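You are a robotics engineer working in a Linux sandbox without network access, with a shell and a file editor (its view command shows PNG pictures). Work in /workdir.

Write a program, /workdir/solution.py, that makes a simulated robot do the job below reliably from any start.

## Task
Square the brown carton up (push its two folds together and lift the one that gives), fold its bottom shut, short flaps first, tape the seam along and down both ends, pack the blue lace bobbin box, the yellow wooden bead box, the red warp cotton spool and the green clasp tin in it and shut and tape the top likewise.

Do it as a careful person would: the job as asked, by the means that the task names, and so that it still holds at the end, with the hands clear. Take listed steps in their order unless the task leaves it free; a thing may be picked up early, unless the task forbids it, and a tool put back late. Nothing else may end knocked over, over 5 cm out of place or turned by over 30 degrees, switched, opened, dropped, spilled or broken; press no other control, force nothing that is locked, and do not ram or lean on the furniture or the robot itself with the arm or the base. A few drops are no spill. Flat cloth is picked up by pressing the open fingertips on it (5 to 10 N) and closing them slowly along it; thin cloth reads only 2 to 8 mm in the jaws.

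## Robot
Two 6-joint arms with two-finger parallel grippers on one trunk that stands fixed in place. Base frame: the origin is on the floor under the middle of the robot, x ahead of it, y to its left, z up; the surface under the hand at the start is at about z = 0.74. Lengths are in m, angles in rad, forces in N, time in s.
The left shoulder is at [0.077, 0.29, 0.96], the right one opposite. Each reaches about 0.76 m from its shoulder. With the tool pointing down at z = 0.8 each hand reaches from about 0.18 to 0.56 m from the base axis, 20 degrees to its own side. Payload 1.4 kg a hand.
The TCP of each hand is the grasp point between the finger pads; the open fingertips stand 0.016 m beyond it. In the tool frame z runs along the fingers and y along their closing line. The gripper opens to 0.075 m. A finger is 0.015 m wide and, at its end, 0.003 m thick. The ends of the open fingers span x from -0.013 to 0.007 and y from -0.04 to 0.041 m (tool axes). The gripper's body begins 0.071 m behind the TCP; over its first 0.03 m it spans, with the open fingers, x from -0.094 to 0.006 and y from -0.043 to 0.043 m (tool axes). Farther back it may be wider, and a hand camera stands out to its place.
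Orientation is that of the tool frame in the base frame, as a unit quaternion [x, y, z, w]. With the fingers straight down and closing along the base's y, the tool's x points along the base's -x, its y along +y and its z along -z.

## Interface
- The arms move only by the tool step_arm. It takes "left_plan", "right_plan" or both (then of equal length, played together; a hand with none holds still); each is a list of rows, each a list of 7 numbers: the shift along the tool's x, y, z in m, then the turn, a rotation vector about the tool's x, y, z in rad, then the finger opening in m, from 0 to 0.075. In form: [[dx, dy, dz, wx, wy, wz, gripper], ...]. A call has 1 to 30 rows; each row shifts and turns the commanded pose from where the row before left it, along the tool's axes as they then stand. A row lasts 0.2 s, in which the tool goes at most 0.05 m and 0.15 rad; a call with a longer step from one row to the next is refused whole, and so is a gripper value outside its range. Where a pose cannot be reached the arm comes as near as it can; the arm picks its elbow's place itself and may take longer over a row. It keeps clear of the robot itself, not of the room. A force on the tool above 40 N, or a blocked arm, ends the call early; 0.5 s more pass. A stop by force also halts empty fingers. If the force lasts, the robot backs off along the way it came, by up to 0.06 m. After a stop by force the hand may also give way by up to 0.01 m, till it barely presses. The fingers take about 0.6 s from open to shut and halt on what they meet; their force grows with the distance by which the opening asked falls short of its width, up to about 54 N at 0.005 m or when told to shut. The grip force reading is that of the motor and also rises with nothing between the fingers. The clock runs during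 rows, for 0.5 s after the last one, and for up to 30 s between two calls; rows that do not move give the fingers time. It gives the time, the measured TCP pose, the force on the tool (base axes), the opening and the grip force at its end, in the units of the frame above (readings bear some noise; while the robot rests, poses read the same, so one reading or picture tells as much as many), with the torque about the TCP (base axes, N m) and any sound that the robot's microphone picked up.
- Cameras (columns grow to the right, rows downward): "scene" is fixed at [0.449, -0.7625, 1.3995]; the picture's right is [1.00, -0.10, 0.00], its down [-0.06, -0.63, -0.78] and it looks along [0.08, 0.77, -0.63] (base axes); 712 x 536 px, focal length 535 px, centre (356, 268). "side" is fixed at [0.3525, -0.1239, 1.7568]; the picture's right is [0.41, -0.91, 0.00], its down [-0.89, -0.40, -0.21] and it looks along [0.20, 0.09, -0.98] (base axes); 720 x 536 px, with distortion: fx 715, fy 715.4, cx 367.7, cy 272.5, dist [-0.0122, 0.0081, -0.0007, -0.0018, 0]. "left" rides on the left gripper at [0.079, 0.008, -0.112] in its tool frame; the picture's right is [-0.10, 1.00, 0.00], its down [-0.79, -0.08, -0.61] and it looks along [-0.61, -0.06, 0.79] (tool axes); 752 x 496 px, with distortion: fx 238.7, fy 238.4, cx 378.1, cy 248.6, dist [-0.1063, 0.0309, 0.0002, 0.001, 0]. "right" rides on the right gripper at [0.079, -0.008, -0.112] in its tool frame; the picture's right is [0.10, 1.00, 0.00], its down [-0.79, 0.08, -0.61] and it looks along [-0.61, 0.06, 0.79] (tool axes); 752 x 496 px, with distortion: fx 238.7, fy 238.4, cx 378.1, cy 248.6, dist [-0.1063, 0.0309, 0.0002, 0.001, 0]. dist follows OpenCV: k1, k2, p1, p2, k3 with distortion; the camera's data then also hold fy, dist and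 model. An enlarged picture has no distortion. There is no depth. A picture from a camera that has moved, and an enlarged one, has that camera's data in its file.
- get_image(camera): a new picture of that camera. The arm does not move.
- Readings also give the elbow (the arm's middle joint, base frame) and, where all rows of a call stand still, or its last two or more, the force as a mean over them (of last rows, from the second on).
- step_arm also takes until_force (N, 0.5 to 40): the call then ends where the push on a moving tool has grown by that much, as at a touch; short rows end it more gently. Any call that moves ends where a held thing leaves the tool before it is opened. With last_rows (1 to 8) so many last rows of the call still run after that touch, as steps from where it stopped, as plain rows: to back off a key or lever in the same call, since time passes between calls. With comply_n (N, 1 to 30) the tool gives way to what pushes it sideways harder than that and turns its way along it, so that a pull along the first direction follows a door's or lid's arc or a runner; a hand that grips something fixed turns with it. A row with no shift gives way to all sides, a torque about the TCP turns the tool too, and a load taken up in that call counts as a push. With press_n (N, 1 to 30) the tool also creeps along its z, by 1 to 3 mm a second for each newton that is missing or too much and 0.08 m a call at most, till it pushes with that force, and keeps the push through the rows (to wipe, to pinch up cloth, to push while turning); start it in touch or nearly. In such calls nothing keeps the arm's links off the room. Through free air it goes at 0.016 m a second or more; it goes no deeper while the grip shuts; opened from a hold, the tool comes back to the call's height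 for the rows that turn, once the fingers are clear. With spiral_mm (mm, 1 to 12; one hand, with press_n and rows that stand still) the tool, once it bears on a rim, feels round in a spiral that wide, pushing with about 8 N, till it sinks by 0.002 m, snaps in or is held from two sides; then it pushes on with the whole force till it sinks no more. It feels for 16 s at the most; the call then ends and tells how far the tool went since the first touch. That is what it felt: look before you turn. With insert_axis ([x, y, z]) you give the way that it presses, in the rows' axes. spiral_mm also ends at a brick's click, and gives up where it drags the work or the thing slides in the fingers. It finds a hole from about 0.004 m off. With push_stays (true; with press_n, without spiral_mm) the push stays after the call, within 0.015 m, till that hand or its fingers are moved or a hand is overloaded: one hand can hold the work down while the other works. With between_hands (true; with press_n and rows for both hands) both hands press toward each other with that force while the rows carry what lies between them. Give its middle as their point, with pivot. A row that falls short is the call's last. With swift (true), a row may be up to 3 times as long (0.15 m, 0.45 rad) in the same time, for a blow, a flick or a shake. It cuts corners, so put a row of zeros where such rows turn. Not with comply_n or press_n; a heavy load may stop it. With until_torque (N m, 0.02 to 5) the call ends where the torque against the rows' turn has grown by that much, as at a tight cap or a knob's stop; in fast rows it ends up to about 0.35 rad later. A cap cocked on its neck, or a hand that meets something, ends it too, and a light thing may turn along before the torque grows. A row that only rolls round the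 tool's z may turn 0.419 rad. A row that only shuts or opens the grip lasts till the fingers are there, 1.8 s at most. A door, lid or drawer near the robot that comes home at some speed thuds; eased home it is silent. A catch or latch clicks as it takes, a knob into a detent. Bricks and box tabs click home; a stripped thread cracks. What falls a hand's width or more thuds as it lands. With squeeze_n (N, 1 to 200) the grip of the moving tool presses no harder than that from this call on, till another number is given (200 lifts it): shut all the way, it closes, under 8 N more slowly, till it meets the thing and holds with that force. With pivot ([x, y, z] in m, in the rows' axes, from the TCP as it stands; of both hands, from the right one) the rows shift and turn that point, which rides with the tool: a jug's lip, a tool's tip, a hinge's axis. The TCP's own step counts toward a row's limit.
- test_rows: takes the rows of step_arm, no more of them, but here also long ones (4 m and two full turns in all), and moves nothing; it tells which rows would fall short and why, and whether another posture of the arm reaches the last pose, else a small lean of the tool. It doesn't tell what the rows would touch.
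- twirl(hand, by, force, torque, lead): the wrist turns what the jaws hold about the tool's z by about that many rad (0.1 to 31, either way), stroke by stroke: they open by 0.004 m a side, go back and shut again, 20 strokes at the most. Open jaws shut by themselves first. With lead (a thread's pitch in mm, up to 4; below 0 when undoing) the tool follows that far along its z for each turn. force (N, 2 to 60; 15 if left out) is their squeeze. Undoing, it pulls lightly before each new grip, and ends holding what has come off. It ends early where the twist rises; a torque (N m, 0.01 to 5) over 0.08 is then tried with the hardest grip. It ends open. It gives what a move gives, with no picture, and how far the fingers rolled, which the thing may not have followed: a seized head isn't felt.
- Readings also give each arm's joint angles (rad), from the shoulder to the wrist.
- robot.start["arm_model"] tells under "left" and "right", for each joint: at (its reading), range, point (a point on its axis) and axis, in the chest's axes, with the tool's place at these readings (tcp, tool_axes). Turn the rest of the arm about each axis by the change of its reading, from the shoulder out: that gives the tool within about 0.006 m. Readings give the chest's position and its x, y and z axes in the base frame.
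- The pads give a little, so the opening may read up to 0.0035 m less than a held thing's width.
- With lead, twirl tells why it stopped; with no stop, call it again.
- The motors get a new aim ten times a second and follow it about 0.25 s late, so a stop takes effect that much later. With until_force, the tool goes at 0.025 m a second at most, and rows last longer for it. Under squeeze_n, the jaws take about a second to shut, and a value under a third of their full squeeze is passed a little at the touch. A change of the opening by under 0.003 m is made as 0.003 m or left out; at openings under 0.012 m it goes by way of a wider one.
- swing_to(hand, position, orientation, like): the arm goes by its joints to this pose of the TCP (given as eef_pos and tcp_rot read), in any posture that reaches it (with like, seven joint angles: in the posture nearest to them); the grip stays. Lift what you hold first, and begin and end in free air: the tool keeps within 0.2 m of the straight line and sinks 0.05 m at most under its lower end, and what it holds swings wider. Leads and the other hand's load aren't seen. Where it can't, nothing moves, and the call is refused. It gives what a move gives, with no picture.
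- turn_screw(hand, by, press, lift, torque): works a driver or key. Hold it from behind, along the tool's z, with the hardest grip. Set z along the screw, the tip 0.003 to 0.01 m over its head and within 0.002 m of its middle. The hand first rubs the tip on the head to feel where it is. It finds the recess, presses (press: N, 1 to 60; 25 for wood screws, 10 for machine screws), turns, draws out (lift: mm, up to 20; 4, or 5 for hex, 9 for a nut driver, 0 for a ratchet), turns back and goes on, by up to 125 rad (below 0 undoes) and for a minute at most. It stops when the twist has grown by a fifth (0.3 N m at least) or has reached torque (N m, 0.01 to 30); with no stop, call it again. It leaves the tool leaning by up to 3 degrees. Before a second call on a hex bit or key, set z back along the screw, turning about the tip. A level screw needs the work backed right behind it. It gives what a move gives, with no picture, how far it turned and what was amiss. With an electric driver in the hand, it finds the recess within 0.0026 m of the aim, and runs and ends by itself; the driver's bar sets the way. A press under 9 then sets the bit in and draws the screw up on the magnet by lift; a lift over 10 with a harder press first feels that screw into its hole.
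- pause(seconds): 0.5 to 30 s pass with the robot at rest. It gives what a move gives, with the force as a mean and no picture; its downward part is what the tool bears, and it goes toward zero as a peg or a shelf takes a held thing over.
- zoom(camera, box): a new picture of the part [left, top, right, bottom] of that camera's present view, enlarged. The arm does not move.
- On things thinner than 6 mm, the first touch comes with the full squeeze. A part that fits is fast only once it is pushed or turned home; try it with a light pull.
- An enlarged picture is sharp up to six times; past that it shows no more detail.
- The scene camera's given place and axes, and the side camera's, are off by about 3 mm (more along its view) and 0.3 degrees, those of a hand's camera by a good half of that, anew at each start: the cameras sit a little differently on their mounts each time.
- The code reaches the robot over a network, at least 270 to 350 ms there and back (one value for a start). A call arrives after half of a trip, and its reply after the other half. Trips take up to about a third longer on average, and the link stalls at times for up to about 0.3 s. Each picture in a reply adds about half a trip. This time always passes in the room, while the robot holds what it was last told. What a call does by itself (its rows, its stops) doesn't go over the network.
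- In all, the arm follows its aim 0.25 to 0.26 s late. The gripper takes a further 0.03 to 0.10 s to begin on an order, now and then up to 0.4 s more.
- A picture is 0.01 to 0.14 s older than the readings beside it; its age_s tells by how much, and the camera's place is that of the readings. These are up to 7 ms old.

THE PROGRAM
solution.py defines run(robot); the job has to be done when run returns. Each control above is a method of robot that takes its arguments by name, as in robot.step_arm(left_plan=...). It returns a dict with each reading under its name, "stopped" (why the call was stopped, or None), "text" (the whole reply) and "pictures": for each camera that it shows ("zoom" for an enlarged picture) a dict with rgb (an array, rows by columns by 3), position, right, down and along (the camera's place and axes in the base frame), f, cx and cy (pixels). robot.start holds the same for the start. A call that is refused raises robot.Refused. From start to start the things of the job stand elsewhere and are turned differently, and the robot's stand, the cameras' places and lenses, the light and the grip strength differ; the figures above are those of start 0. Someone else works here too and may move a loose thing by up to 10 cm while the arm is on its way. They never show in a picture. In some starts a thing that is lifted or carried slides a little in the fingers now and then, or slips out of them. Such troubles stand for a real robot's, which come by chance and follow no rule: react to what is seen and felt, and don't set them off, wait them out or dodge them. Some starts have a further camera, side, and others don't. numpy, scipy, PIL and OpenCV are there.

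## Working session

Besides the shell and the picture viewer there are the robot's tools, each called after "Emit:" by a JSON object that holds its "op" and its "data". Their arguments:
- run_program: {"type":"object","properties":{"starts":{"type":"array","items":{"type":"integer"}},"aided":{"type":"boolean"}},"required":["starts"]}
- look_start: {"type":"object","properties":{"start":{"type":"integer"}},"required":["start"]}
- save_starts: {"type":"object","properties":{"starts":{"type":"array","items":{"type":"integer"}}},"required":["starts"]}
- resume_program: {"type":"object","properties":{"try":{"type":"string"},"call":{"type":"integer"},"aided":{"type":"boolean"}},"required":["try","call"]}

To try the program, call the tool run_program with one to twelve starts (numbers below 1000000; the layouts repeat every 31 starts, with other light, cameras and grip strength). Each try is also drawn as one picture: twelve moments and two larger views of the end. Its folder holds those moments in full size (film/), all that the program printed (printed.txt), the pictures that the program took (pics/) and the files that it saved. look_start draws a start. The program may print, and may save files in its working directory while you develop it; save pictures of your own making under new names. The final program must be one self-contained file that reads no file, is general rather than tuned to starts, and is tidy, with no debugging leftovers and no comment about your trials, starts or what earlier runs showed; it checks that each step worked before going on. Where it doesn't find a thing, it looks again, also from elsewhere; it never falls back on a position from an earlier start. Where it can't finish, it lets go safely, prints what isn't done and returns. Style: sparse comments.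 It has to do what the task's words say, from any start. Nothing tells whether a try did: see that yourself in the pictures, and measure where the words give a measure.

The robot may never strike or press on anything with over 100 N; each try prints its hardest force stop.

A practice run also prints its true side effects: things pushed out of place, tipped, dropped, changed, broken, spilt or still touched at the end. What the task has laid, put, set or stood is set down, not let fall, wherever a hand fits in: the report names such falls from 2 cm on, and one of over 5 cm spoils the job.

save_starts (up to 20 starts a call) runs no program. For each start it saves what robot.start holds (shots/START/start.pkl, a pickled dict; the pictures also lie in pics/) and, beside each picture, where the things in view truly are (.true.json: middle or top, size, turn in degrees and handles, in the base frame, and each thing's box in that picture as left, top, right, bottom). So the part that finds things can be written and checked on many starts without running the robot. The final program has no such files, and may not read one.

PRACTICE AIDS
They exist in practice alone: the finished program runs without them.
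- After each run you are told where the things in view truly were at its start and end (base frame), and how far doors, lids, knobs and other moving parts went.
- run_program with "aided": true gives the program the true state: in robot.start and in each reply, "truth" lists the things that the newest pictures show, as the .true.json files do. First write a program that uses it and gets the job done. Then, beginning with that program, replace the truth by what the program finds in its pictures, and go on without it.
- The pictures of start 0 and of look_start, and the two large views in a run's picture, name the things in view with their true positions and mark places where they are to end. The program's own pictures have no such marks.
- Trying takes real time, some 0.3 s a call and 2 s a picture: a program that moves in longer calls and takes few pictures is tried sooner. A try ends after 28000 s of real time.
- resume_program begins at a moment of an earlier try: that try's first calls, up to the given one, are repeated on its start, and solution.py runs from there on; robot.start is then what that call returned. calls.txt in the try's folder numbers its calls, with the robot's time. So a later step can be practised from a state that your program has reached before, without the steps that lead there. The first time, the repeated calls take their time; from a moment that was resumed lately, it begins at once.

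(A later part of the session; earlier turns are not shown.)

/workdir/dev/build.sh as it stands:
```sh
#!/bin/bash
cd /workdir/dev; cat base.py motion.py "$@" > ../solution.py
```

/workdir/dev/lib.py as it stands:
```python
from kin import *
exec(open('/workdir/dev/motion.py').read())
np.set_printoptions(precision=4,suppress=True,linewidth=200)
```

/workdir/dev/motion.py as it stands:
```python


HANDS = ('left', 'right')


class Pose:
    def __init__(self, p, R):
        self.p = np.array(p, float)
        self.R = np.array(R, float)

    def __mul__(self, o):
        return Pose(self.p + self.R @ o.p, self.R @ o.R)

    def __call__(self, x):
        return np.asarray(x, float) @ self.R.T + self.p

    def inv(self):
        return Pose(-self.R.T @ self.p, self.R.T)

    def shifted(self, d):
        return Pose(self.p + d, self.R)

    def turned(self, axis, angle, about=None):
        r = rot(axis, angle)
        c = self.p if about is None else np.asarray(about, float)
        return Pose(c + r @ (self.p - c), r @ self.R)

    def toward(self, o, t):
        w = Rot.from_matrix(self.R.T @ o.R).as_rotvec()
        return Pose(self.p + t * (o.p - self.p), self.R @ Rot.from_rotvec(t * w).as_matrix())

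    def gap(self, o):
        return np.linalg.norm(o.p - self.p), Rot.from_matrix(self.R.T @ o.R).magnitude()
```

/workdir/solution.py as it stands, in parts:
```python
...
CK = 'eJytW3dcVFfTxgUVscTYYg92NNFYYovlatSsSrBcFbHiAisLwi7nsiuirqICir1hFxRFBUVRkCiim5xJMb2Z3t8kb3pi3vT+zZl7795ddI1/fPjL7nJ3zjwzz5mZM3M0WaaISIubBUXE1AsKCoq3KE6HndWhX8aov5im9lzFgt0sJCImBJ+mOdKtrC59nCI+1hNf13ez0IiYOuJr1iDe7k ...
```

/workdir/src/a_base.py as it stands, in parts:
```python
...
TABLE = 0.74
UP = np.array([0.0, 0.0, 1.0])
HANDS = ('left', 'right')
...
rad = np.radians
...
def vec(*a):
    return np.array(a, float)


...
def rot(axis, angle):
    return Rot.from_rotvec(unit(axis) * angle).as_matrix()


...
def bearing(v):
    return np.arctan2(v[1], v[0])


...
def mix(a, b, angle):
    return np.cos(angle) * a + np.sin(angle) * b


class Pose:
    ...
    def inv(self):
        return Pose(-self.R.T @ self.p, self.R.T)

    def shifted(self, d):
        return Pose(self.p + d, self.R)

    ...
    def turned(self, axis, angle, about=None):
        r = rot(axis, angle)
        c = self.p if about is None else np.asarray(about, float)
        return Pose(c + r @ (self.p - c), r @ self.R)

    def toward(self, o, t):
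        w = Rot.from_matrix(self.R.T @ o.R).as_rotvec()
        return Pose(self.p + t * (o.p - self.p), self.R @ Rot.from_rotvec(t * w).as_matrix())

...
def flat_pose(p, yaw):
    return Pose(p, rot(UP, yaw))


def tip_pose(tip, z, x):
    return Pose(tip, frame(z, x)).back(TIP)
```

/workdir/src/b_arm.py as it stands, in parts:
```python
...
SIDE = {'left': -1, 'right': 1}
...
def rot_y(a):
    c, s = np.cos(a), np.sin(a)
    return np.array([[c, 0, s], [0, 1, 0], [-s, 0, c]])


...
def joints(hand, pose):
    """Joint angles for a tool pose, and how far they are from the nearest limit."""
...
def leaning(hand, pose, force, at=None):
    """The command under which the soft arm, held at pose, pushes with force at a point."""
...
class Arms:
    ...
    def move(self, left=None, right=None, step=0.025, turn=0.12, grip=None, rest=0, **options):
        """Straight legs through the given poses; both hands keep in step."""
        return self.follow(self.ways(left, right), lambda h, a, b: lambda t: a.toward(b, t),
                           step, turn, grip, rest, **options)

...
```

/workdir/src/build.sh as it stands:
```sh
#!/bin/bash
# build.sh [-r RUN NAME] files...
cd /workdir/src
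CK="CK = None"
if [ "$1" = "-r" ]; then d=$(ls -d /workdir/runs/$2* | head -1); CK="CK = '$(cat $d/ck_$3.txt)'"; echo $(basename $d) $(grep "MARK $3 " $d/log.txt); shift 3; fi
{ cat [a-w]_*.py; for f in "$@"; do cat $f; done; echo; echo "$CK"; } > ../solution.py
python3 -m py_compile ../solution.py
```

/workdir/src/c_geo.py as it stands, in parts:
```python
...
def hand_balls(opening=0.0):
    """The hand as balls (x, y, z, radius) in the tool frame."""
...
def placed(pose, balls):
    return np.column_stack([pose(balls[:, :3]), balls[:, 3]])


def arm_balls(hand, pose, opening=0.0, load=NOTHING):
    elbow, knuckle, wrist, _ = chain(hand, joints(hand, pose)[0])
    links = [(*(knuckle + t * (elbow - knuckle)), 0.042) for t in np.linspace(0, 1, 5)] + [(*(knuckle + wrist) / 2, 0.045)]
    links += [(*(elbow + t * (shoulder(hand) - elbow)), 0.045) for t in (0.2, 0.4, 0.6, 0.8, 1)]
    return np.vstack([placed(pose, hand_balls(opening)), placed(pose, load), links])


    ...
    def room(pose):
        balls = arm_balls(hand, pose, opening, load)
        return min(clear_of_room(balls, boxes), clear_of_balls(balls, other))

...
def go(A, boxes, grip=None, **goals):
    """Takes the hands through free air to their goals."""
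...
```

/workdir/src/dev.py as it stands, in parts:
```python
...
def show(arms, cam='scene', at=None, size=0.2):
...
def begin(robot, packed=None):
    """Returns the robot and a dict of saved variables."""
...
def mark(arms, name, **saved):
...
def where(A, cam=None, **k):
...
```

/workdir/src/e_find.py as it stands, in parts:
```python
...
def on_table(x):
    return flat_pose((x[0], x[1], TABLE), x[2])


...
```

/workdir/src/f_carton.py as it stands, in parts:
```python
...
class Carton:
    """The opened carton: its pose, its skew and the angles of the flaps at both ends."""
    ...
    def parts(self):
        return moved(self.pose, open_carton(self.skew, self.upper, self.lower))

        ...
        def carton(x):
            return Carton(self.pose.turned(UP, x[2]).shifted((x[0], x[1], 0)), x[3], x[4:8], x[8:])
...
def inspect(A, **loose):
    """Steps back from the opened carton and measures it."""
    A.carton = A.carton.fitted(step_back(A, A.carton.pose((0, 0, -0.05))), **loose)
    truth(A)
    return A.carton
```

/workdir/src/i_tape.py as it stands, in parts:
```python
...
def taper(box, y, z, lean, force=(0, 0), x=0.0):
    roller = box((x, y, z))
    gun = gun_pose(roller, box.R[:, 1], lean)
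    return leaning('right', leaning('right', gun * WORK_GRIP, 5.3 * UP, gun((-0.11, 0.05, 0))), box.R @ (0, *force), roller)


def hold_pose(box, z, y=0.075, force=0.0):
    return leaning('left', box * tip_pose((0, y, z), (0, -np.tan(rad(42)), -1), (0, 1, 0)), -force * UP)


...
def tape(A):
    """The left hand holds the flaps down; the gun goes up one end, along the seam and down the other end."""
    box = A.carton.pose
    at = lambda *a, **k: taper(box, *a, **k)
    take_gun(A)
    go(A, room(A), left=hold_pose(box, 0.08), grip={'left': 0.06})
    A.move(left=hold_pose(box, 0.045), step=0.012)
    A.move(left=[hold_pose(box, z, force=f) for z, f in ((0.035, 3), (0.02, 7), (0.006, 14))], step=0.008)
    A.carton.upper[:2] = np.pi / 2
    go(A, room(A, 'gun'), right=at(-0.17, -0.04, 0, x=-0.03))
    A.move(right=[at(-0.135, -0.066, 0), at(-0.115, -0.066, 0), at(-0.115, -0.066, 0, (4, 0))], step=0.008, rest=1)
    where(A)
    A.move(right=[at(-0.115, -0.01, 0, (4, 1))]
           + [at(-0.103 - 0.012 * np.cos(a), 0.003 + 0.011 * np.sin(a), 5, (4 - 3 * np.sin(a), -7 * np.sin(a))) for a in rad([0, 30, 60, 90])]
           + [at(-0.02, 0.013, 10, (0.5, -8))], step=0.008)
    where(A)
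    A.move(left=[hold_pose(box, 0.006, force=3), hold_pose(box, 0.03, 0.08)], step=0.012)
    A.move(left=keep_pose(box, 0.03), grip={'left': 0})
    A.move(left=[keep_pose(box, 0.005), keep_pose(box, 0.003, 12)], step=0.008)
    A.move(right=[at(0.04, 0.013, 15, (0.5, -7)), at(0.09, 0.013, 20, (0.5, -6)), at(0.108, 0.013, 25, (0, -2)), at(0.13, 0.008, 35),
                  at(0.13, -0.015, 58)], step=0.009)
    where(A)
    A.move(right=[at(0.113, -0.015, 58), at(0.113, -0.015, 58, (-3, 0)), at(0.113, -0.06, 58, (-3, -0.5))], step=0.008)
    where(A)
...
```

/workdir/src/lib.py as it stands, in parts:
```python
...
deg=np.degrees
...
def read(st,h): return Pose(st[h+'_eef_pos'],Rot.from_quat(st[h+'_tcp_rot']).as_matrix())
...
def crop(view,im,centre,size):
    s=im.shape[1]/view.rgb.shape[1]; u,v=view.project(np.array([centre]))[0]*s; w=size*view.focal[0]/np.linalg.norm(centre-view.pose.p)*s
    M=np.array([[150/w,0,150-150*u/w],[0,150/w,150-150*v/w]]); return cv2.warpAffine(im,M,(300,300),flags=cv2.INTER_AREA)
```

View /tmp/m.png

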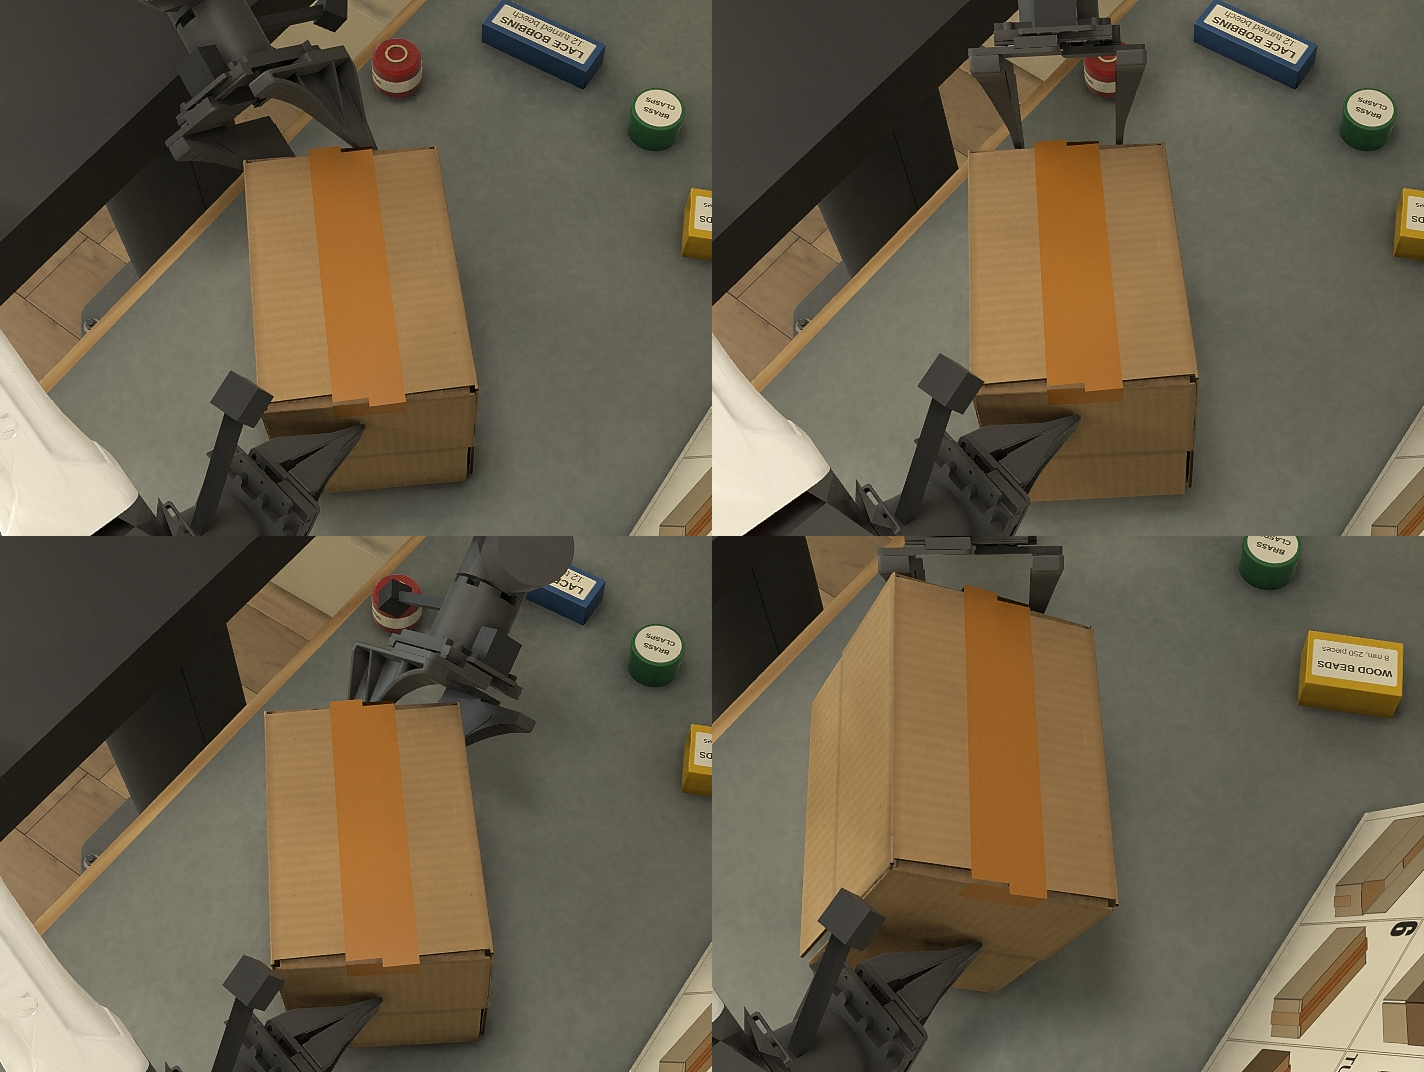

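```bash
cd /workdir; python3 - <<'E'
from PIL import Image, ImageEnhance
d='/workdir/runs/057_start24/pics/'
L=[('183_zoom.png',(230,380,560,536)),('199_zoom.png',(70,340,430,510)),('197_zoom.png',(70,330,430,500)),('171_scene.png',(270,320,400,400)),('168_left.png',(290,20,470,200)),('201_left.png',(290,20,470,200))]
W=Image.new('RGB',(1440,1100))
for k,(f,b) in enumerate(L):
    i=Image.open(d+f).convert('RGB').crop(b); s=min(720/i.width,365/i.height); i=ImageEnhance.Brightness(i.resize((int(i.width*s),int(i.height*s)),Image.BICUBIC)).enhance(1.6)
    W.paste(i,(k%2*720,k//2*366))
W.save('/tmp/m.png')
E
```

```text
(no output)
```

View /tmp/m.png

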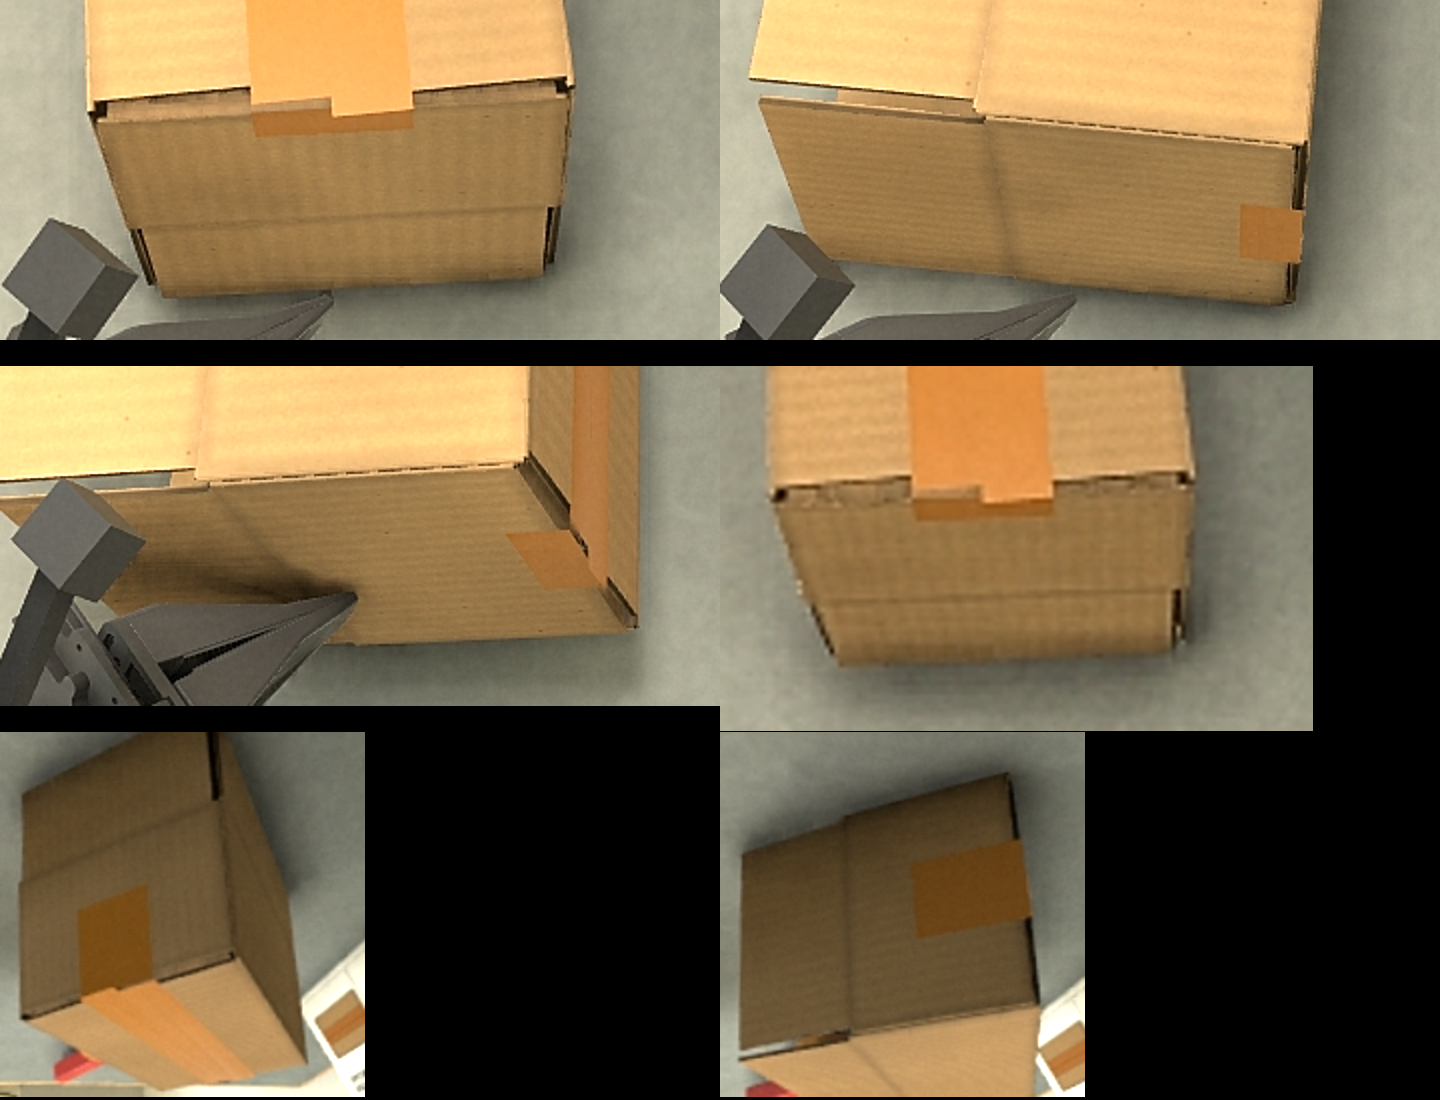

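```bash
cd /workdir; grep -v PIC runs/050_start24/log.txt | tail -22 | cut -c1-200; echo; cat runs/051_start24/log.txt | cut -c1-200 | head -40; ls src/old; sed -n 1,60p src/x_t2.py
```

```text
#111 t222 r [403 -538 905] e[-2 -6 -7|-2 1 0] F[-1 2 -5] o21.8 
#112 t223 l [371 -78 1001] e[-1 1 -0|0 -0 -0] F[-1 1 0] o60.1 
#113 t225 l [370 -78 967] e[-2 1 0|0 -0 -0] F[-0 -0 2] o60.1 
#114 t228 l [369 -76 924] e[15 -19 24|-6 -4 -0] F[-4 4 18] o59.5 
#115 t234 r [545 -268 1042] e[-7 1 -12|0 4 -1] F[5 -2 -2] o21.8 
#117 t236 r [545 -268 1042] e[-7 1 -12|0 4 -0] F[3 -2 -4] o21.8 
== MARK gun call 117
#118 t239 r [528 -249 1043] e[13 -19 -5|-7 -5 -2] F[2 -3 -6] o21.8 
#119 t241 r [530 -248 1096] e[14 -19 -7|-7 -4 -3] F[3 -4 -7] o21.8 ['heard: rip']
#120 t245 r [449 -160 1115] e[4 1 9|1 -2 0] F[2 -1 5] o21.8 ['heard: rip, rip, rip']
#122 t247 r [449 -159 1115] e[4 2 9|1 -2 0] F[1 -2 4] o21.8 
== MARK top call 122
#123 t249 l [368 -75 951] e[-1 0 -1|-0 0 0] F[4 -4 2] o60.1 
#124 t251 l [442 -67 949] e[1 1 -0|0 -1 0] F[-7 4 -0] o0.0 
#125 t254 l [441 -68 922] e[-4 -11 24|-6 2 -1] F[2 0 14] o0.0 
#127 t261 r [288 31 1073] e[2 -8 6|-4 -3 -1] F[0 0 3] o21.8 ['heard: rip, rip, rip']
#129 t262 r [283 40 1063] e[-3 1 -4|0 1 1] F[0 -1 -3] o21.8 
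== MARK edge call 129
#130 t265 r [271 38 1050] e[-3 6 -7|2 2 2] F[0 -0 -2] o21.8 
#132 t268 r [274 21 1001] e[0 -12 8|-9 -3 -1] F[0 1 8] o21.8 
#136 t271 r [274 20 1001] e[0 -12 8|-9 -3 -1] F[-0 0 8] o21.8 
== MARK down call 136

   PIC123 bb=90 bt=2 bw=93 fb=90 ft=0 lb=94 lt=0 lw=87 rb=95 carton[0.37, -0.192, 0.86] -49.0 90 pe gun[0.457, -0.183, 1.069] -57.0 89
   roller [-1. -9. 13.] lean 5 side -0 yaw -1 true-est centre [-3. -1.  1.]
#124 t249 l [368 -75 950] e[-1 1 -2|-0 0 -0] F[-0 -0 -2] o60.1 
#125 t252 l [442 -68 950] e[1 1 1|0 -0 0] F[-5 2 -1] o0.0 
#126 t254 l [441 -67 922] e[-5 -11 23|-6 2 -1] F[-5 3 11] o0.0 
#127 t257 r [399 -98 1116] e[4 0 8|1 -2 0] F[3 -0 4] o21.8 ['heard: rip']
   roller [ 3. 45. 13.] lean 13 side 1 yaw -1
#128 t259 r [355 -47 1114] e[1 0 4|0 -1 0] F[-2 -3 -1] o21.8 ['heard: rip']
   PIC129 bb=90 bt=1 bw=93 fb=90 lb=94 lt=0 lw=87 rb=95 rw=87 carton[0.369, -0.192, 0.86] -49.0 90 pe gun[0.371, -0.077, 1.073] -48.0 90
   roller [ 5. 96. 13.] lean 18 side 1 yaw -1 true-est centre [-2. -2. -0.]
#130 t263 r [294 24 1093] e[-5 0 -12|-1 3 1] F[-1 -4 -5] o21.8 
   PIC131 bb=90 bt=1 bw=93 fb=90 lb=94 lt=0 lw=87 rb=95 rw=87 carton[0.369, -0.192, 0.86] -49.0 90 pe gun[0.317, -0.013, 1.06] -49.0 90
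   roller [  5. 142.   5.] lean 32 side 1 yaw -1 true-est centre [-1. -2. -1.]
#132 t265 r [294 24 1093] e[-5 0 -12|-1 3 1] F[-1 -3 -5] o21.8 
== MARK edge call 132
#133 t268 r [251 74 1007] e[-3 4 -7|1 2 1] F[-0 -2 -3] o21.8 
   PIC134 bb=90 bt=1 bw=93 fb=90 lb=94 lt=0 lw=87 rb=95 rw=87 carton[0.369, -0.192, 0.86] -49.0 90 pe gun[0.281, 0.031, 0.996] -49.0 90
   roller [  4. 139. -33.] lean 57 side 1 yaw -1 true-est centre [ 1. -2.  0.]
#135 t271 r [262 58 1008] e[-5 16 -9|6 3 3] F[-2 6 -4] o21.8 ['heard: rip']
   PIC136 bb=90 bt=1 bw=93 fb=90 lb=94 lt=0 lw=87 rb=95 rw=87 carton[0.369, -0.192, 0.86] -49.0 90 pe gun[0.29, 0.016, 0.998] -50.0 90
   roller [  1. 115. -27.] lean 59 side 0 yaw 0 true-est centre [ 0.  1. -1.]
#137 t274 r [262 58 956] e[-6 15 -5|7 3 3] F[-2 2 -2] o21.8 ['heard: rip']
   PIC138 bb=90 bt=1 bw=93 fb=90 lb=94 lt=0 lw=87 rb=95 rw=87 carton[0.369, -0.193, 0.86] -49.0 90 pe gun[0.291, 0.016, 0.947] -49.0 91
   roller [  1. 115. -79.] lean 59 side 0 yaw 0 true-est centre [2. 0. 0.]
#139 t275 r [262 58 956] e[-6 15 -5|7 3 3] F[-2 3 -2] o21.8 
== MARK down call 139
#140 t278 r [287 28 990] e[-8 16 -6|7 3 3] F[-2 7 -5] o21.8 
   PIC141 bb=90 bt=0 bw=93 fb=90 lb=94 lt=0 lw=87 rb=95 rw=87 carton[0.374, -0.196, 0.86] -47.0 90 pe gun[0.312, -0.011, 0.968] -50.0 90
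   roller [ -1. 111. -77.] lean 45 side 0 yaw 0 true-est centre [ 0.  1. -0.]
#142 t280 r [307 12 1012] e[-9 22 -1|6 3 3] F[-4 9 -2] o21.8 
   PIC143 bb=90 bt=2 bw=93 fb=90 lb=94 lt=0 lw=87 rb=95 rw=87 carton[0.383, -0.2, 0.86] -46.0 90 pe gun[0.329, -0.023, 0.983] -48.0 91
   roller [  7. 112. -71.] lean 36 side 1 yaw -0 true-est centre [ 0.  2. -0.]
#144 t282 r [328 -8 1029] e[-10 24 4|7 2 4] F[-7 9 3] o21.8 
   PIC145 bb=90 bt=3 bw=93 fb=90 lb=94 lt=0 lw=87 rb=95 rw=87 carton[0.394, -0.205, 0.86] -43.0 90 pe gun[0.347, -0.037, 0.993] -43.0 93
   roller [ 17. 115. -66.] lean 26 side 3 yaw -1 true-est centre [-0.  3. -0.]
#146 t285 r [308 4 1012] e[-6 -1 -10|-1 2 1] F[-0 -2 -7] o21.8 
   PIC147 bb=90 bt=2 bw=93 fb=90 lb=94 lt=0 lw=87 rb=95 rw=87 carton[0.393, -0.206, 0.86] -43.0 90 pe gun[0.327, -0.03, 0.974] -52.0 89
   roller [ -2. 140. -84.] lean 25 side -0 yaw -0 true-est centre [-1. -2. -1.]
#148 t287 r [308 5 1012] e[-6 -0 -10|-1 2 1] F[-1 -3 -5] o21.8 
== MARK cut call 148
x_box.py
x_clamp.py
x_gun1.py
x_gun2.py
x_long.py
x_pinch.py
x_short.py
x_sq.py
x_sq2.py
x_t.py
def trial(A):
    """The left hand stops the left fold, the right hand pushes the right one and lifts it over."""
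    flat = A.things['carton']
    v, u = flat.R[:, 0], -flat.R[:, 1]
    origin = flat.p - 0.07 * u
    fold_error = 0.0

    def blocker(gap, lift=0.0, tilt=27, push=0.0):
        pose = tip_pose(origin - (gap + 0.103) * u + (lift + 0.001) * UP, mix(-UP, u, rad(tilt)), -v)
        return leaning('left', pose, push * (u - 0.3 * UP))

    def lifter(angle, lean=0, push=0.0, down=0.0, lift=0.0, gap=0.0):
        fold = origin + (0.1 + gap + fold_error) * u + (0.006 + lift) * UP + 0.14 * mix(u, UP, rad(angle))
        z = mix(-UP, u, rad(lean))
        pose = tip_pose(fold + 0.011 * z + 0.0142 * mix(u, UP, rad(lean)), z, u)
        return leaning('right', pose, -push * u - down * UP, fold)

    go(A, room(A), left=blocker(0.012, 0.05), right=lifter(2, lift=0.05, gap=0.012), grip={'left': 0, 'right': 0.045})
    A.feel(left=blocker(0.012), right=lifter(2, gap=0.012))
    A.move(blocker(0.012, -0.003), lifter(2, gap=0.012, lift=0.004))
    A.move(right=lifter(2, gap=-0.038, lift=0.004), step=0.008, rest=1)
    fold_error = (A.read('right').p - lifter(2).p) @ u
    log('   felt', fold_error)
    for lean, low, tilt, high in (0, 0.0, 27, 0), (-12, 0.0, 27, 0), (-22, 0, 27, 0), (0, 0.003, 27, 0.005), (-12, 0.0, 27, 0.005), (-12, 0, 8, 0), (10, 0, 27, 0):
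        log('VARIANT', lean, low, tilt, high)
        A.move(blocker(0.016, -0.003 + high, tilt), lifter(2, lean, gap=0.012, lift=0.002), step=0.015)
        A.move(blocker(0.010, -0.003 + high, tilt), lifter(2, lean, gap=0.006, lift=low + 0.001), step=0.015)
        A.move(blocker(0.010, -0.003 + high, tilt, push=4), lifter(2, lean, 7, lift=low + 0.001), step=0.015)
        for f in 12, 17, 21:
            A.move(blocker(0.008, -0.003 + high, tilt, push=0.7 * f), lifter(6, lean, f, lift=low + 0.001), step=0.015, rest=1)
            A.look('side'); log('   lw', f, A.robot.truth['brown carton left wall']['now'], A.robot.truth['brown carton back wall']['now'])
            if A.robot.truth['brown carton left wall']['now'] > 3: break
        A.move(blocker(0.010, -0.003 + high, tilt, push=3), lifter(2, lean, 4, lift=low + 0.001), step=0.015)


def run(robot):
    A, S = begin(robot, CK)
    trial(A)
```

```bash
cd /workdir; cat > /tmp/k.py <<'E'
exec(open('/workdir/src/lib.py').read())
HB=hand_balls(0); HB=HB[HB[:,2]<-0.03]
def test(hand,c,yaw,a,ph,psi,span=90,h0=0.11,h1=0.0715,hm=0.15):
    axes=rot(UP,rad(yaw)); inward=SIDE[hand]*axes[:,1]; m=9; cl=9
    for t in np.linspace(0,1,5):
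        z=np.interp(t,[0,.17,.5,.83,1],[h0,hm-0.01,hm,hm-0.03,h1])
        tip=vec(*c,TABLE+z)-0.1035*inward
        p=tip_pose(tip,mix(axes@rot_y(rad(ph+(t-.5)*span))[:,0],inward,rad(a)),inward); p=p.turned(p.R[:,2],rad(psi))
        m=min(m,joints(hand,p)[1]); b=arm_balls(hand,p,0.0); cl=min(cl,(b[:,2]-b[:,3]).min()-TABLE)
    b=placed(p,HB); wall=((tip-b[:,:3])@inward-b[:,3]).min()
    return deg(m),cl,wall
for c in (0.45,-0.14),(0.43,-0.1):
  for yaw in 42,30,20,10,0:
    for span in 90,60:
        R=[]
        for a in range(25,70,5):
            for ph in range(20,100,10):
                for psi in range(-180,180,30):
                    m,cl,w=test('right',c,yaw,a,ph,psi,span)
                    if cl>0.03 and w>0.012: R.append((round(m),a,ph,psi,round(cl,3),round(w,3)))
        R.sort(reverse=True); print(c,yaw,span,[tuple(map(float,r)) for r in R[:3]])
E
time python3 /tmp/k.py
```

```text
(0.45, -0.14) 42 90 [(-24.0, 35.0, 60.0, 90.0, 0.035, 0.02), (-26.0, 40.0, 60.0, 90.0, 0.033, 0.027), (-26.0, 35.0, 60.0, 60.0, 0.033, 0.021)]
(0.45, -0.14) 42 60 [(-6.0, 35.0, 50.0, 90.0, 0.042, 0.02), (-6.0, 35.0, 50.0, 60.0, 0.041, 0.021), (-7.0, 35.0, 40.0, -90.0, 0.03, 0.02)]
(0.45, -0.14) 30 90 [(-19.0, 45.0, 50.0, 30.0, 0.032, 0.022), (-21.0, 45.0, 50.0, 0.0, 0.064, 0.015), (-21.0, 35.0, 60.0, 60.0, 0.033, 0.021)]
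(0.45, -0.14) 30 60 [(14.0, 35.0, 50.0, 60.0, 0.041, 0.021), (12.0, 35.0, 40.0, -90.0, 0.03, 0.02), (10.0, 40.0, 50.0, 60.0, 0.039, 0.028)]
(0.45, -0.14) 20 90 [(-3.0, 45.0, 50.0, 30.0, 0.032, 0.022), (-6.0, 35.0, 60.0, 60.0, 0.033, 0.021), (-8.0, 35.0, 50.0, -60.0, 0.033, 0.021)]
(0.45, -0.14) 20 60 [(20.0, 35.0, 40.0, -90.0, 0.03, 0.02), (19.0, 35.0, 40.0, -60.0, 0.045, 0.021), (16.0, 35.0, 50.0, -90.0, 0.052, 0.02)]
(0.45, -0.14) 10 90 [(10.0, 45.0, 50.0, 0.0, 0.064, 0.015), (9.0, 50.0, 50.0, 30.0, 0.031, 0.034), (7.0, 50.0, 50.0, 0.0, 0.058, 0.027)]
(0.45, -0.14) 10 60 [(33.0, 35.0, 50.0, -90.0, 0.052, 0.02), (31.0, 35.0, 50.0, -60.0, 0.069, 0.021), (26.0, 40.0, 50.0, -90.0, 0.049, 0.027)]
(0.45, -0.14) 0 90 [(15.0, 45.0, 60.0, 0.0, 0.063, 0.015), (14.0, 55.0, 60.0, 30.0, 0.035, 0.041), (14.0, 50.0, 60.0, 0.0, 0.053, 0.027)]
(0.45, -0.14) 0 60 [(32.0, 35.0, 60.0, -60.0, 0.068, 0.021), (31.0, 40.0, 60.0, -60.0, 0.067, 0.028), (31.0, 40.0, 60.0, -90.0, 0.071, 0.027)]
(0.43, -0.1) 42 90 [(-22.0, 35.0, 60.0, 60.0, 0.033, 0.021), (-24.0, 40.0, 60.0, 60.0, 0.031, 0.028), (-24.0, 35.0, 60.0, 90.0, 0.035, 0.02)]
(0.43, -0.1) 42 60 [(7.0, 35.0, 50.0, 60.0, 0.041, 0.021), (3.0, 35.0, 40.0, -90.0, 0.03, 0.02), (-1.0, 40.0, 50.0, 60.0, 0.039, 0.028)]
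(0.43, -0.1) 30 90 [(-12.0, 35.0, 60.0, 60.0, 0.033, 0.021), (-13.0, 45.0, 50.0, 30.0, 0.032, 0.022), (-13.0, 35.0, 50.0, -60.0, 0.033, 0.021)]
(0.43, -0.1) 30 60 [(16.0, 35.0, 40.0, -90.0, 0.03, 0.02), (15.0, 35.0, 40.0, -60.0, 0.045, 0.021), (13.0, 40.0, 50.0, 60.0, 0.039, 0.028)]
(0.43, -0.1) 20 90 [(8.0, 45.0, 50.0, 30.0, 0.032, 0.022), (4.0, 50.0, 50.0, 30.0, 0.031, 0.034), (4.0, 45.0, 50.0, 0.0, 0.064, 0.015)]
(0.43, -0.1) 20 60 [(27.0, 35.0, 50.0, -90.0, 0.052, 0.02), (26.0, 35.0, 50.0, -60.0, 0.069, 0.021), (23.0, 40.0, 50.0, -90.0, 0.049, 0.027)]
(0.43, -0.1) 10 90 [(12.0, 45.0, 60.0, 30.0, 0.04, 0.022), (10.0, 55.0, 50.0, 0.0, 0.047, 0.04), (10.0, 55.0, 50.0, -30.0, 0.044, 0.041)]
(0.43, -0.1) 10 60 [(30.0, 40.0, 50.0, -60.0, 0.068, 0.028), (30.0, 35.0, 50.0, -60.0, 0.069, 0.021), (29.0, 40.0, 50.0, -90.0, 0.049, 0.027)]
(0.43, -0.1) 0 90 [(20.0, 55.0, 60.0, -30.0, 0.042, 0.041), (18.0, 55.0, 60.0, -60.0, 0.046, 0.039), (18.0, 50.0, 60.0, -60.0, 0.053, 0.036)]
(0.43, -0.1) 0 60 [(32.0, 45.0, 60.0, -30.0, 0.064, 0.022), (31.0, 50.0, 60.0, -90.0, 0.063, 0.035), (31.0, 45.0, 70.0, 0.0, 0.064, 0.015)]
real	0m22.469s
user	0m22.581s
sys	0m0.040s
```

```bash
cd /workdir; cat > /tmp/k.py <<'E'
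exec(open('/workdir/src/lib.py').read())
HB=hand_balls(0); HB=HB[HB[:,2]<-0.03]
def test(hand,cases,a,ph,psi,span=0):
    m=9; cl=9
    for c,yaw,t,z in cases:
        axes=rot(UP,rad(yaw)); inward=SIDE[hand]*axes[:,1]
        tip=vec(*c,TABLE+z)-0.1035*inward
        p=tip_pose(tip,mix(axes@rot_y(rad(ph+(t-.5)*span))[:,0],inward,rad(a)),inward); p=p.turned(p.R[:,2],rad(psi))
        m=min(m,joints(hand,leaning(hand,p,8*inward))[1]); b=arm_balls(hand,p,0.0 if hand=='right' else 0.07); cl=min(cl,(b[:,2]-b[:,3]).min()-TABLE)
    b=placed(p,HB); wall=((tip-b[:,:3])@inward-b[:,3]).min()
    return deg(m),cl,wall
def best(hand,cases,span,psis):
    R=[]
    for a in range(25,70,5):
        for ph in range(20,100,10):
            for psi in psis:
                m,cl,w=test(hand,cases,a,ph,psi,span)
                if cl>0.03 and w>0.018: R.append((round(m),a,ph,psi,round(cl,3),round(w,3)))
    R.sort(reverse=True); print(hand,span,[tuple(map(float,r)) for r in R[:5]])
cases=[((0.43,-0.145),46,.5,0.12),((0.43,-0.145),42,.5,0.06),((0.44,-0.1),0,.5,0.12),((0.45,-0.18),30,.5,0.06),((0.45,-0.1),0,.5,0.06)]
best('right',cases,0,range(-180,180,30)); best('left',cases,0,(0,180))
for c,yaw in ((0.44,-0.1),0),((0.44,-0.1),-5),((0.44,-0.12),-3),((0.47,-0.1),0):
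    print(c,yaw)
    cases=[(c,yaw,t,z) for t,z in ((0,.11),(0,0.07),(.25,.145),(.5,.15),(.75,.12),(1,0.0715),(1,0.06))]
    best('right',cases,90,range(-180,180,30)); best('left',cases,90,(0,180))
E
time python3 /tmp/k.py
```

```text
right 0 [(16.0, 35.0, 30.0, -60.0, 0.045, 0.021), (14.0, 35.0, 40.0, -90.0, 0.047, 0.02), (10.0, 35.0, 40.0, -60.0, 0.056, 0.021), (5.0, 35.0, 50.0, -90.0, 0.056, 0.02), (1.0, 35.0, 50.0, -60.0, 0.057, 0.021)]
left 0 [(38.0, 60.0, 70.0, 180.0, 0.036, 0.025), (35.0, 60.0, 80.0, 180.0, 0.036, 0.025), (35.0, 60.0, 60.0, 180.0, 0.036, 0.025), (31.0, 60.0, 90.0, 180.0, 0.036, 0.025), (30.0, 60.0, 50.0, 180.0, 0.032, 0.025)]
(0.44, -0.1) 0
right 90 [(15.0, 55.0, 60.0, -30.0, 0.031, 0.041), (10.0, 50.0, 60.0, -30.0, 0.042, 0.034), (7.0, 50.0, 70.0, -30.0, 0.039, 0.034), (6.0, 45.0, 70.0, -30.0, 0.047, 0.022), (5.0, 45.0, 60.0, -30.0, 0.048, 0.022)]
left 90 [(15.0, 60.0, 80.0, 180.0, 0.034, 0.025), (2.0, 60.0, 70.0, 180.0, 0.033, 0.025)]
(0.44, -0.1) -5
right 90 [(16.0, 50.0, 70.0, -30.0, 0.039, 0.034), (16.0, 45.0, 70.0, -30.0, 0.047, 0.022), (13.0, 50.0, 70.0, -60.0, 0.035, 0.036), (13.0, 45.0, 70.0, -60.0, 0.038, 0.032), (12.0, 40.0, 70.0, -60.0, 0.04, 0.028)]
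left 90 [(7.0, 60.0, 70.0, 180.0, 0.033, 0.025), (6.0, 60.0, 80.0, 180.0, 0.034, 0.025)]
(0.44, -0.12) -3
right 90 [(14.0, 55.0, 60.0, -30.0, 0.031, 0.041), (9.0, 50.0, 70.0, -30.0, 0.039, 0.034), (9.0, 45.0, 70.0, -30.0, 0.047, 0.022), (8.0, 50.0, 60.0, -30.0, 0.042, 0.034), (5.0, 60.0, 70.0, -180.0, 0.036, 0.025)]
left 90 [(12.0, 60.0, 80.0, 180.0, 0.034, 0.025), (6.0, 60.0, 70.0, 180.0, 0.033, 0.025)]
(0.47, -0.1) 0
right 90 [(13.0, 50.0, 60.0, -30.0, 0.042, 0.034), (11.0, 55.0, 60.0, -30.0, 0.031, 0.041), (11.0, 45.0, 60.0, -30.0, 0.048, 0.022), (2.0, 60.0, 60.0, -180.0, 0.036, 0.025), (-2.0, 50.0, 70.0, -30.0, 0.039, 0.034)]
left 90 [(8.0, 60.0, 80.0, 180.0, 0.034, 0.025), (8.0, 60.0, 70.0, 180.0, 0.033, 0.025)]
real	0m20.257s
user	0m20.310s
sys	0m0.080s
```

```bash
cd /workdir/src; cat > j_turn.py <<'E'


# ---------------------------------------------------------------- turning the carton

TURNING = on_table((0.44, -0.1, 0))


def carry(A, place, angle=0.0):
    """Takes the carton by its end walls, rolls it about the seam's direction and sets it down with its middle over the place."""
    start = A.carton.pose
    corners = start.inv()(np.vstack(A.carton.parts()[0][0]))
    level = flat_pose(start((0, 0, -0.05)), bearing(start.R[:, 1]) - np.pi / 2)
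    inside = level.inv() * start
    stance = {'left': (60, 80, 180), 'right': (55, 60, -30) if angle else (35, 35, -60)}

    def middle(t, lift=0.0):
        between = level.toward(place, t)
        pose = Pose(between.p, between.R @ rot_y(t * angle))
        return pose.shifted((TABLE + lift - (pose * inside)(corners)[:, 2].min()) * UP)

    def clamp(hand, t, lift=0.0, gap=0.0, force=0.0):
        pose, axes = middle(t, lift), level.toward(place, t).R
        steep, slope, spin = rad(stance[hand])
        inward = SIDE[hand] * axes[:, 1]
        tip = pose(0.012 * rot_y(-angle / 2)[:, 2]) - (0.1045 + gap) * inward
        grip = tip_pose(tip, mix(axes @ rot_y(slope + (t - 0.5) * angle)[:, 0], inward, steep), inward)
        return leaning(hand, grip.turned(grip.R[:, 2], spin), force * inward, tip)

    both = lambda *rows: [[clamp(h, *row) for row in rows] for h in HANDS]
    go(A, room(A), **{h: clamp(h, 0, gap=0.035) for h in HANDS}, grip={'left': 0.07, 'right': 0})
    A.move(*both((0, 0, 0.004), (0, 0, 0, 3), (0, 0, 0, 8)), step=0.01)
    show(A, at=start.p, size=0.25)
    A.move(*both(*[(t, 0.012, 0, 8) for t in np.linspace(0, 0.5, 6)]), step=0.012, turn=0.06)
    show(A, at=start.p, size=0.25)
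    A.move(*both(*[(t, 0.012, 0, 8) for t in np.linspace(0.6, 1, 5)]), step=0.012, turn=0.06)
    show(A, at=start.p, size=0.25)
    A.move(*both((1, -0.001, 0, 8), (1, -0.001, 0, 3), (1, 0, 0.004), (1, 0, 0.035)), step=0.008)
    A.carton.pose = middle(1) * inside


def turn_over(A):
    carry(A, TURNING)
    inspect(A)
    mark(A, 'yawed')
    carry(A, TURNING, np.pi / 2)
    inspect(A)
    mark(A, 'side')
    carry(A, TURNING, np.pi / 2)
    old = A.carton
    A.carton = Carton(old.pose * Pose((0, 0, -0.1), rot_y(np.pi)), -old.skew, old.lower[[1, 0, 2, 3]], old.upper[[1, 0, 2, 3]])
E
python3 - <<'E'
import re
s=open('i_tape.py').read()
s=s.replace('''def hold_pose(box, z, y=0.075, force=0.0):
    return leaning('left', box * tip_pose((0, y, z), (0, -np.tan(rad(42)), -1), (0, 1, 0)), -force * UP)''','''def hold_pose(box, z, y=0.075, force=0.0, against=0.0):
    return leaning('left', box * tip_pose((0, y, z), (0, -np.tan(rad(42)), -1), (0, 1, 0)), -force * UP - against * box.R[:, 1])''')
s=s.replace('''    A.move(right=[at(-0.135, -0.066, 0), at(-0.115, -0.066, 0), at(-0.115, -0.066, 0, (4, 0))], step=0.008, rest=1)
    where(A)
    A.move(right=[at(-0.115, -0.01, 0, (4, 1))]
           + [at(-0.103 - 0.012 * np.cos(a), 0.003 + 0.011 * np.sin(a), 5, (4 - 3 * np.sin(a), -7 * np.sin(a))) for a in rad([0, 30, 60, 90])]
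           + [at(-0.02, 0.013, 10, (0.5, -8))], step=0.008)
''','''    mark(A, 'gun')
    lay_tape(A)


def lay_tape(A):
    box = A.carton.pose
    at = lambda *a, **k: taper(box, *a, **k)
    hold = lambda against: hold_pose(box, 0.006, force=16, against=against)
    A.move([hold(0), hold(0), hold(5)], [at(-0.135, -0.062, 0), at(-0.115, -0.062, 0), at(-0.115, -0.062, 0, (7, 0))], step=0.008, rest=4)
    where(A)
    for z in -0.05, -0.035, -0.02:
        A.move(right=at(-0.115, z, 0, (7, 1)), step=0.006)
        where(A)
    A.move([hold(5), hold(4), hold(3), hold(1), hold(0)], [at(-0.115, -0.01, 0, (7, 1))]
           + [at(-0.103 - 0.012 * np.cos(a), 0.003 + 0.011 * np.sin(a), 5, (6 - 5 * np.sin(a), -7 * np.sin(a))) for a in rad([0, 30, 60, 90])]
           + [at(-0.02, 0.013, 10, (0.5, -8))], step=0.008)
''')
open('i_tape.py','w').write(s)
E
cat > x_t.py <<'E'
def run(robot):
    A, S = begin(robot, CK)
    tape(A)
    inspect(A)
    show(A, at=A.carton.pose((0, -0.1, -0.03)), size=0.12)
    mark(A, 'taped')
    turn_over(A)
    inspect(A)
    mark(A, 'upright')
E
./build.sh -r 049_start24 long dev.py x_t.py; python3 fake.py 24; rm -f /tmp/m.png
```

```text
049_start24 == MARK long call 97
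== MARK gun call 115
   !!route left 2 -0.038 [0.065 0.136]
== MARK taped call 145
== MARK yawed call 159
== MARK side call 173
== MARK upright call 187
#187 t171 r [309 -195 982] e[-0 -0 -0|0 -0 -0] F[0 -1 -0] o75.0 ['']
```

Emit:
{"op": "resume_program", "data": {"try": "049_start24", "call": 97, "aided": true}}

```text
start 24: the program ran to its end; ended at 388 s after 87 calls; force stops 0; side effects: none; picture: runs/058_start24/film.png
truly, at the start (base frame, m): brown carton middle [0.395, -0.1, 0.741], turned -90.0 degrees; blue lace bobbin box middle [0.352, 0.221, 0.754], turned -176.0 degrees; brown carton inside top [0.35, -0.1, 0.813], turned -90.0 degrees; yellow wooden bead box middle [0.601, 0.135, 0.758], turned -154.0 degrees; red warp cotton spool middle [0.259, 0.109, 0.761], turned -59.0 degrees; green clasp tin middle [0.489, 0.201, 0.757], turned -168.0 degrees; brown carton left bottom flap middle [0.313, -0.07, 0.747], turned to 0.0 degrees (shut 90.0, open 0.0); brown carton front bottom flap middle [0.31, -0.1, 0.741], turned to 0.0 degrees (shut 90.0, open 0.0); brown carton left wall middle [0.395, -0.07, 0.747], turned to 2.0 degrees (shut 90.0, open 0.0); brown carton back bottom flap middle [0.309, -0.24, 0.75], turned to 0.0 degrees (shut 90.0, open 0.0); brown carton back wall middle [0.395, -0.24, 0.75], turned to 178.0 degrees (shut 90.0, open 0.0); brown carton left top flap middle [0.477, -0.07, 0.747], turned to 0.0 degrees (shut 90.0, open 0.0); brown carton front top flap middle [0.48, -0.1, 0.741], turned to 0.0 degrees (shut 90.0, open 0.0); brown carton back top flap middle [0.48, -0.24, 0.75], turned to 0.0 degrees (shut 90.0, open 0.0); red tape gun middle [0.414, -0.486, 0.769], turned 10.0 degrees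; door lever middle [0.089, 0.522, 1.021], turned to -0.0 degrees (shut 0.0, open 40.0)
truly, at the end (base frame, m): brown carton middle [0.355, -0.13, 0.885], turned -97.0 degrees; blue lace bobbin box middle [0.352, 0.221, 0.754], turned -176.0 degrees; brown carton inside top [0.399, -0.135, 0.813], turned -97.0 degrees; yellow wooden bead box middle [0.601, 0.135, 0.758], turned -154.0 degrees; red warp cotton spool middle [0.259, 0.109, 0.761], turned -59.0 degrees; green clasp tin middle [0.489, 0.201, 0.757], turned -168.0 degrees; brown carton front top flap middle [0.27, -0.12, 0.885], turned to -0.1 degrees (shut 90.0, open 0.0); brown carton right top flap middle [0.262, -0.224, 0.813], turned to 1.3 degrees (shut 90.0, open 0.0); brown carton right wall middle [0.343, -0.234, 0.813], turned to 87.3 degrees (shut 90.0, open 0.0); brown carton front bottom flap middle [0.404, -0.135, 0.849], turned to 90.3 degrees (shut 90.0, open 0.0); brown carton right bottom flap middle [0.391, -0.204, 0.812], turned to 93.3 degrees (shut 90.0, open 0.0); brown carton left wall middle [0.366, -0.032, 0.813], turned to 87.3 degrees (shut 90.0, open 0.0); brown carton left top flap middle [0.285, -0.022, 0.813], turned to -1.0 degrees (shut 90.0, open 0.0); brown carton left bottom flap middle [0.407, -0.072, 0.815], turned to 92.4 degrees (shut 90.0, open 0.0); brown carton back bottom flap middle [0.404, -0.142, 0.777], turned to 90.3 degrees (shut 90.0, open 0.0); brown carton back top flap middle [0.269, -0.126, 0.742], turned to 1.2 degrees (shut 90.0, open 0.0)
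truly, parts that move: brown carton left bottom flap turns from 90 (shut) to 0 (open) degrees: 0 at the start, 0 to 94.4 on the way, 92.4 at the end; brown carton front bottom flap turns from 90 (shut) to 0 (open) degrees: 0 at the start, 0 to 90.4 on the way, 90.3 at the end; brown carton left wall turns from 90 (shut) to 0 (open) degrees: 2 at the start, 2 to 87.3 on the way, 87.3 at the end; brown carton back bottom flap turns from 90 (shut) to 0 (open) degrees: 0 at the start, 0 to 90.5 on the way, 90.3 at the end; brown carton back wall turns from 90 (shut) to 0 (open) degrees: 178 at the start, 92.7 to 178 on the way, 92.7 at the end; brown carton left top flap turns from 90 (shut) to 0 (open) degrees: 0 at the start, -1 to 0 on the way, -1 at the end; brown carton front top flap turns from 90 (shut) to 0 (open) degrees: 0 at the start, -1.8 to 1.7 on the way, -0.1 at the end; brown carton back top flap turns from 90 (shut) to 0 (open) degrees: 0 at the start, 0 to 1.9 on the way, 1.2 at the end
```

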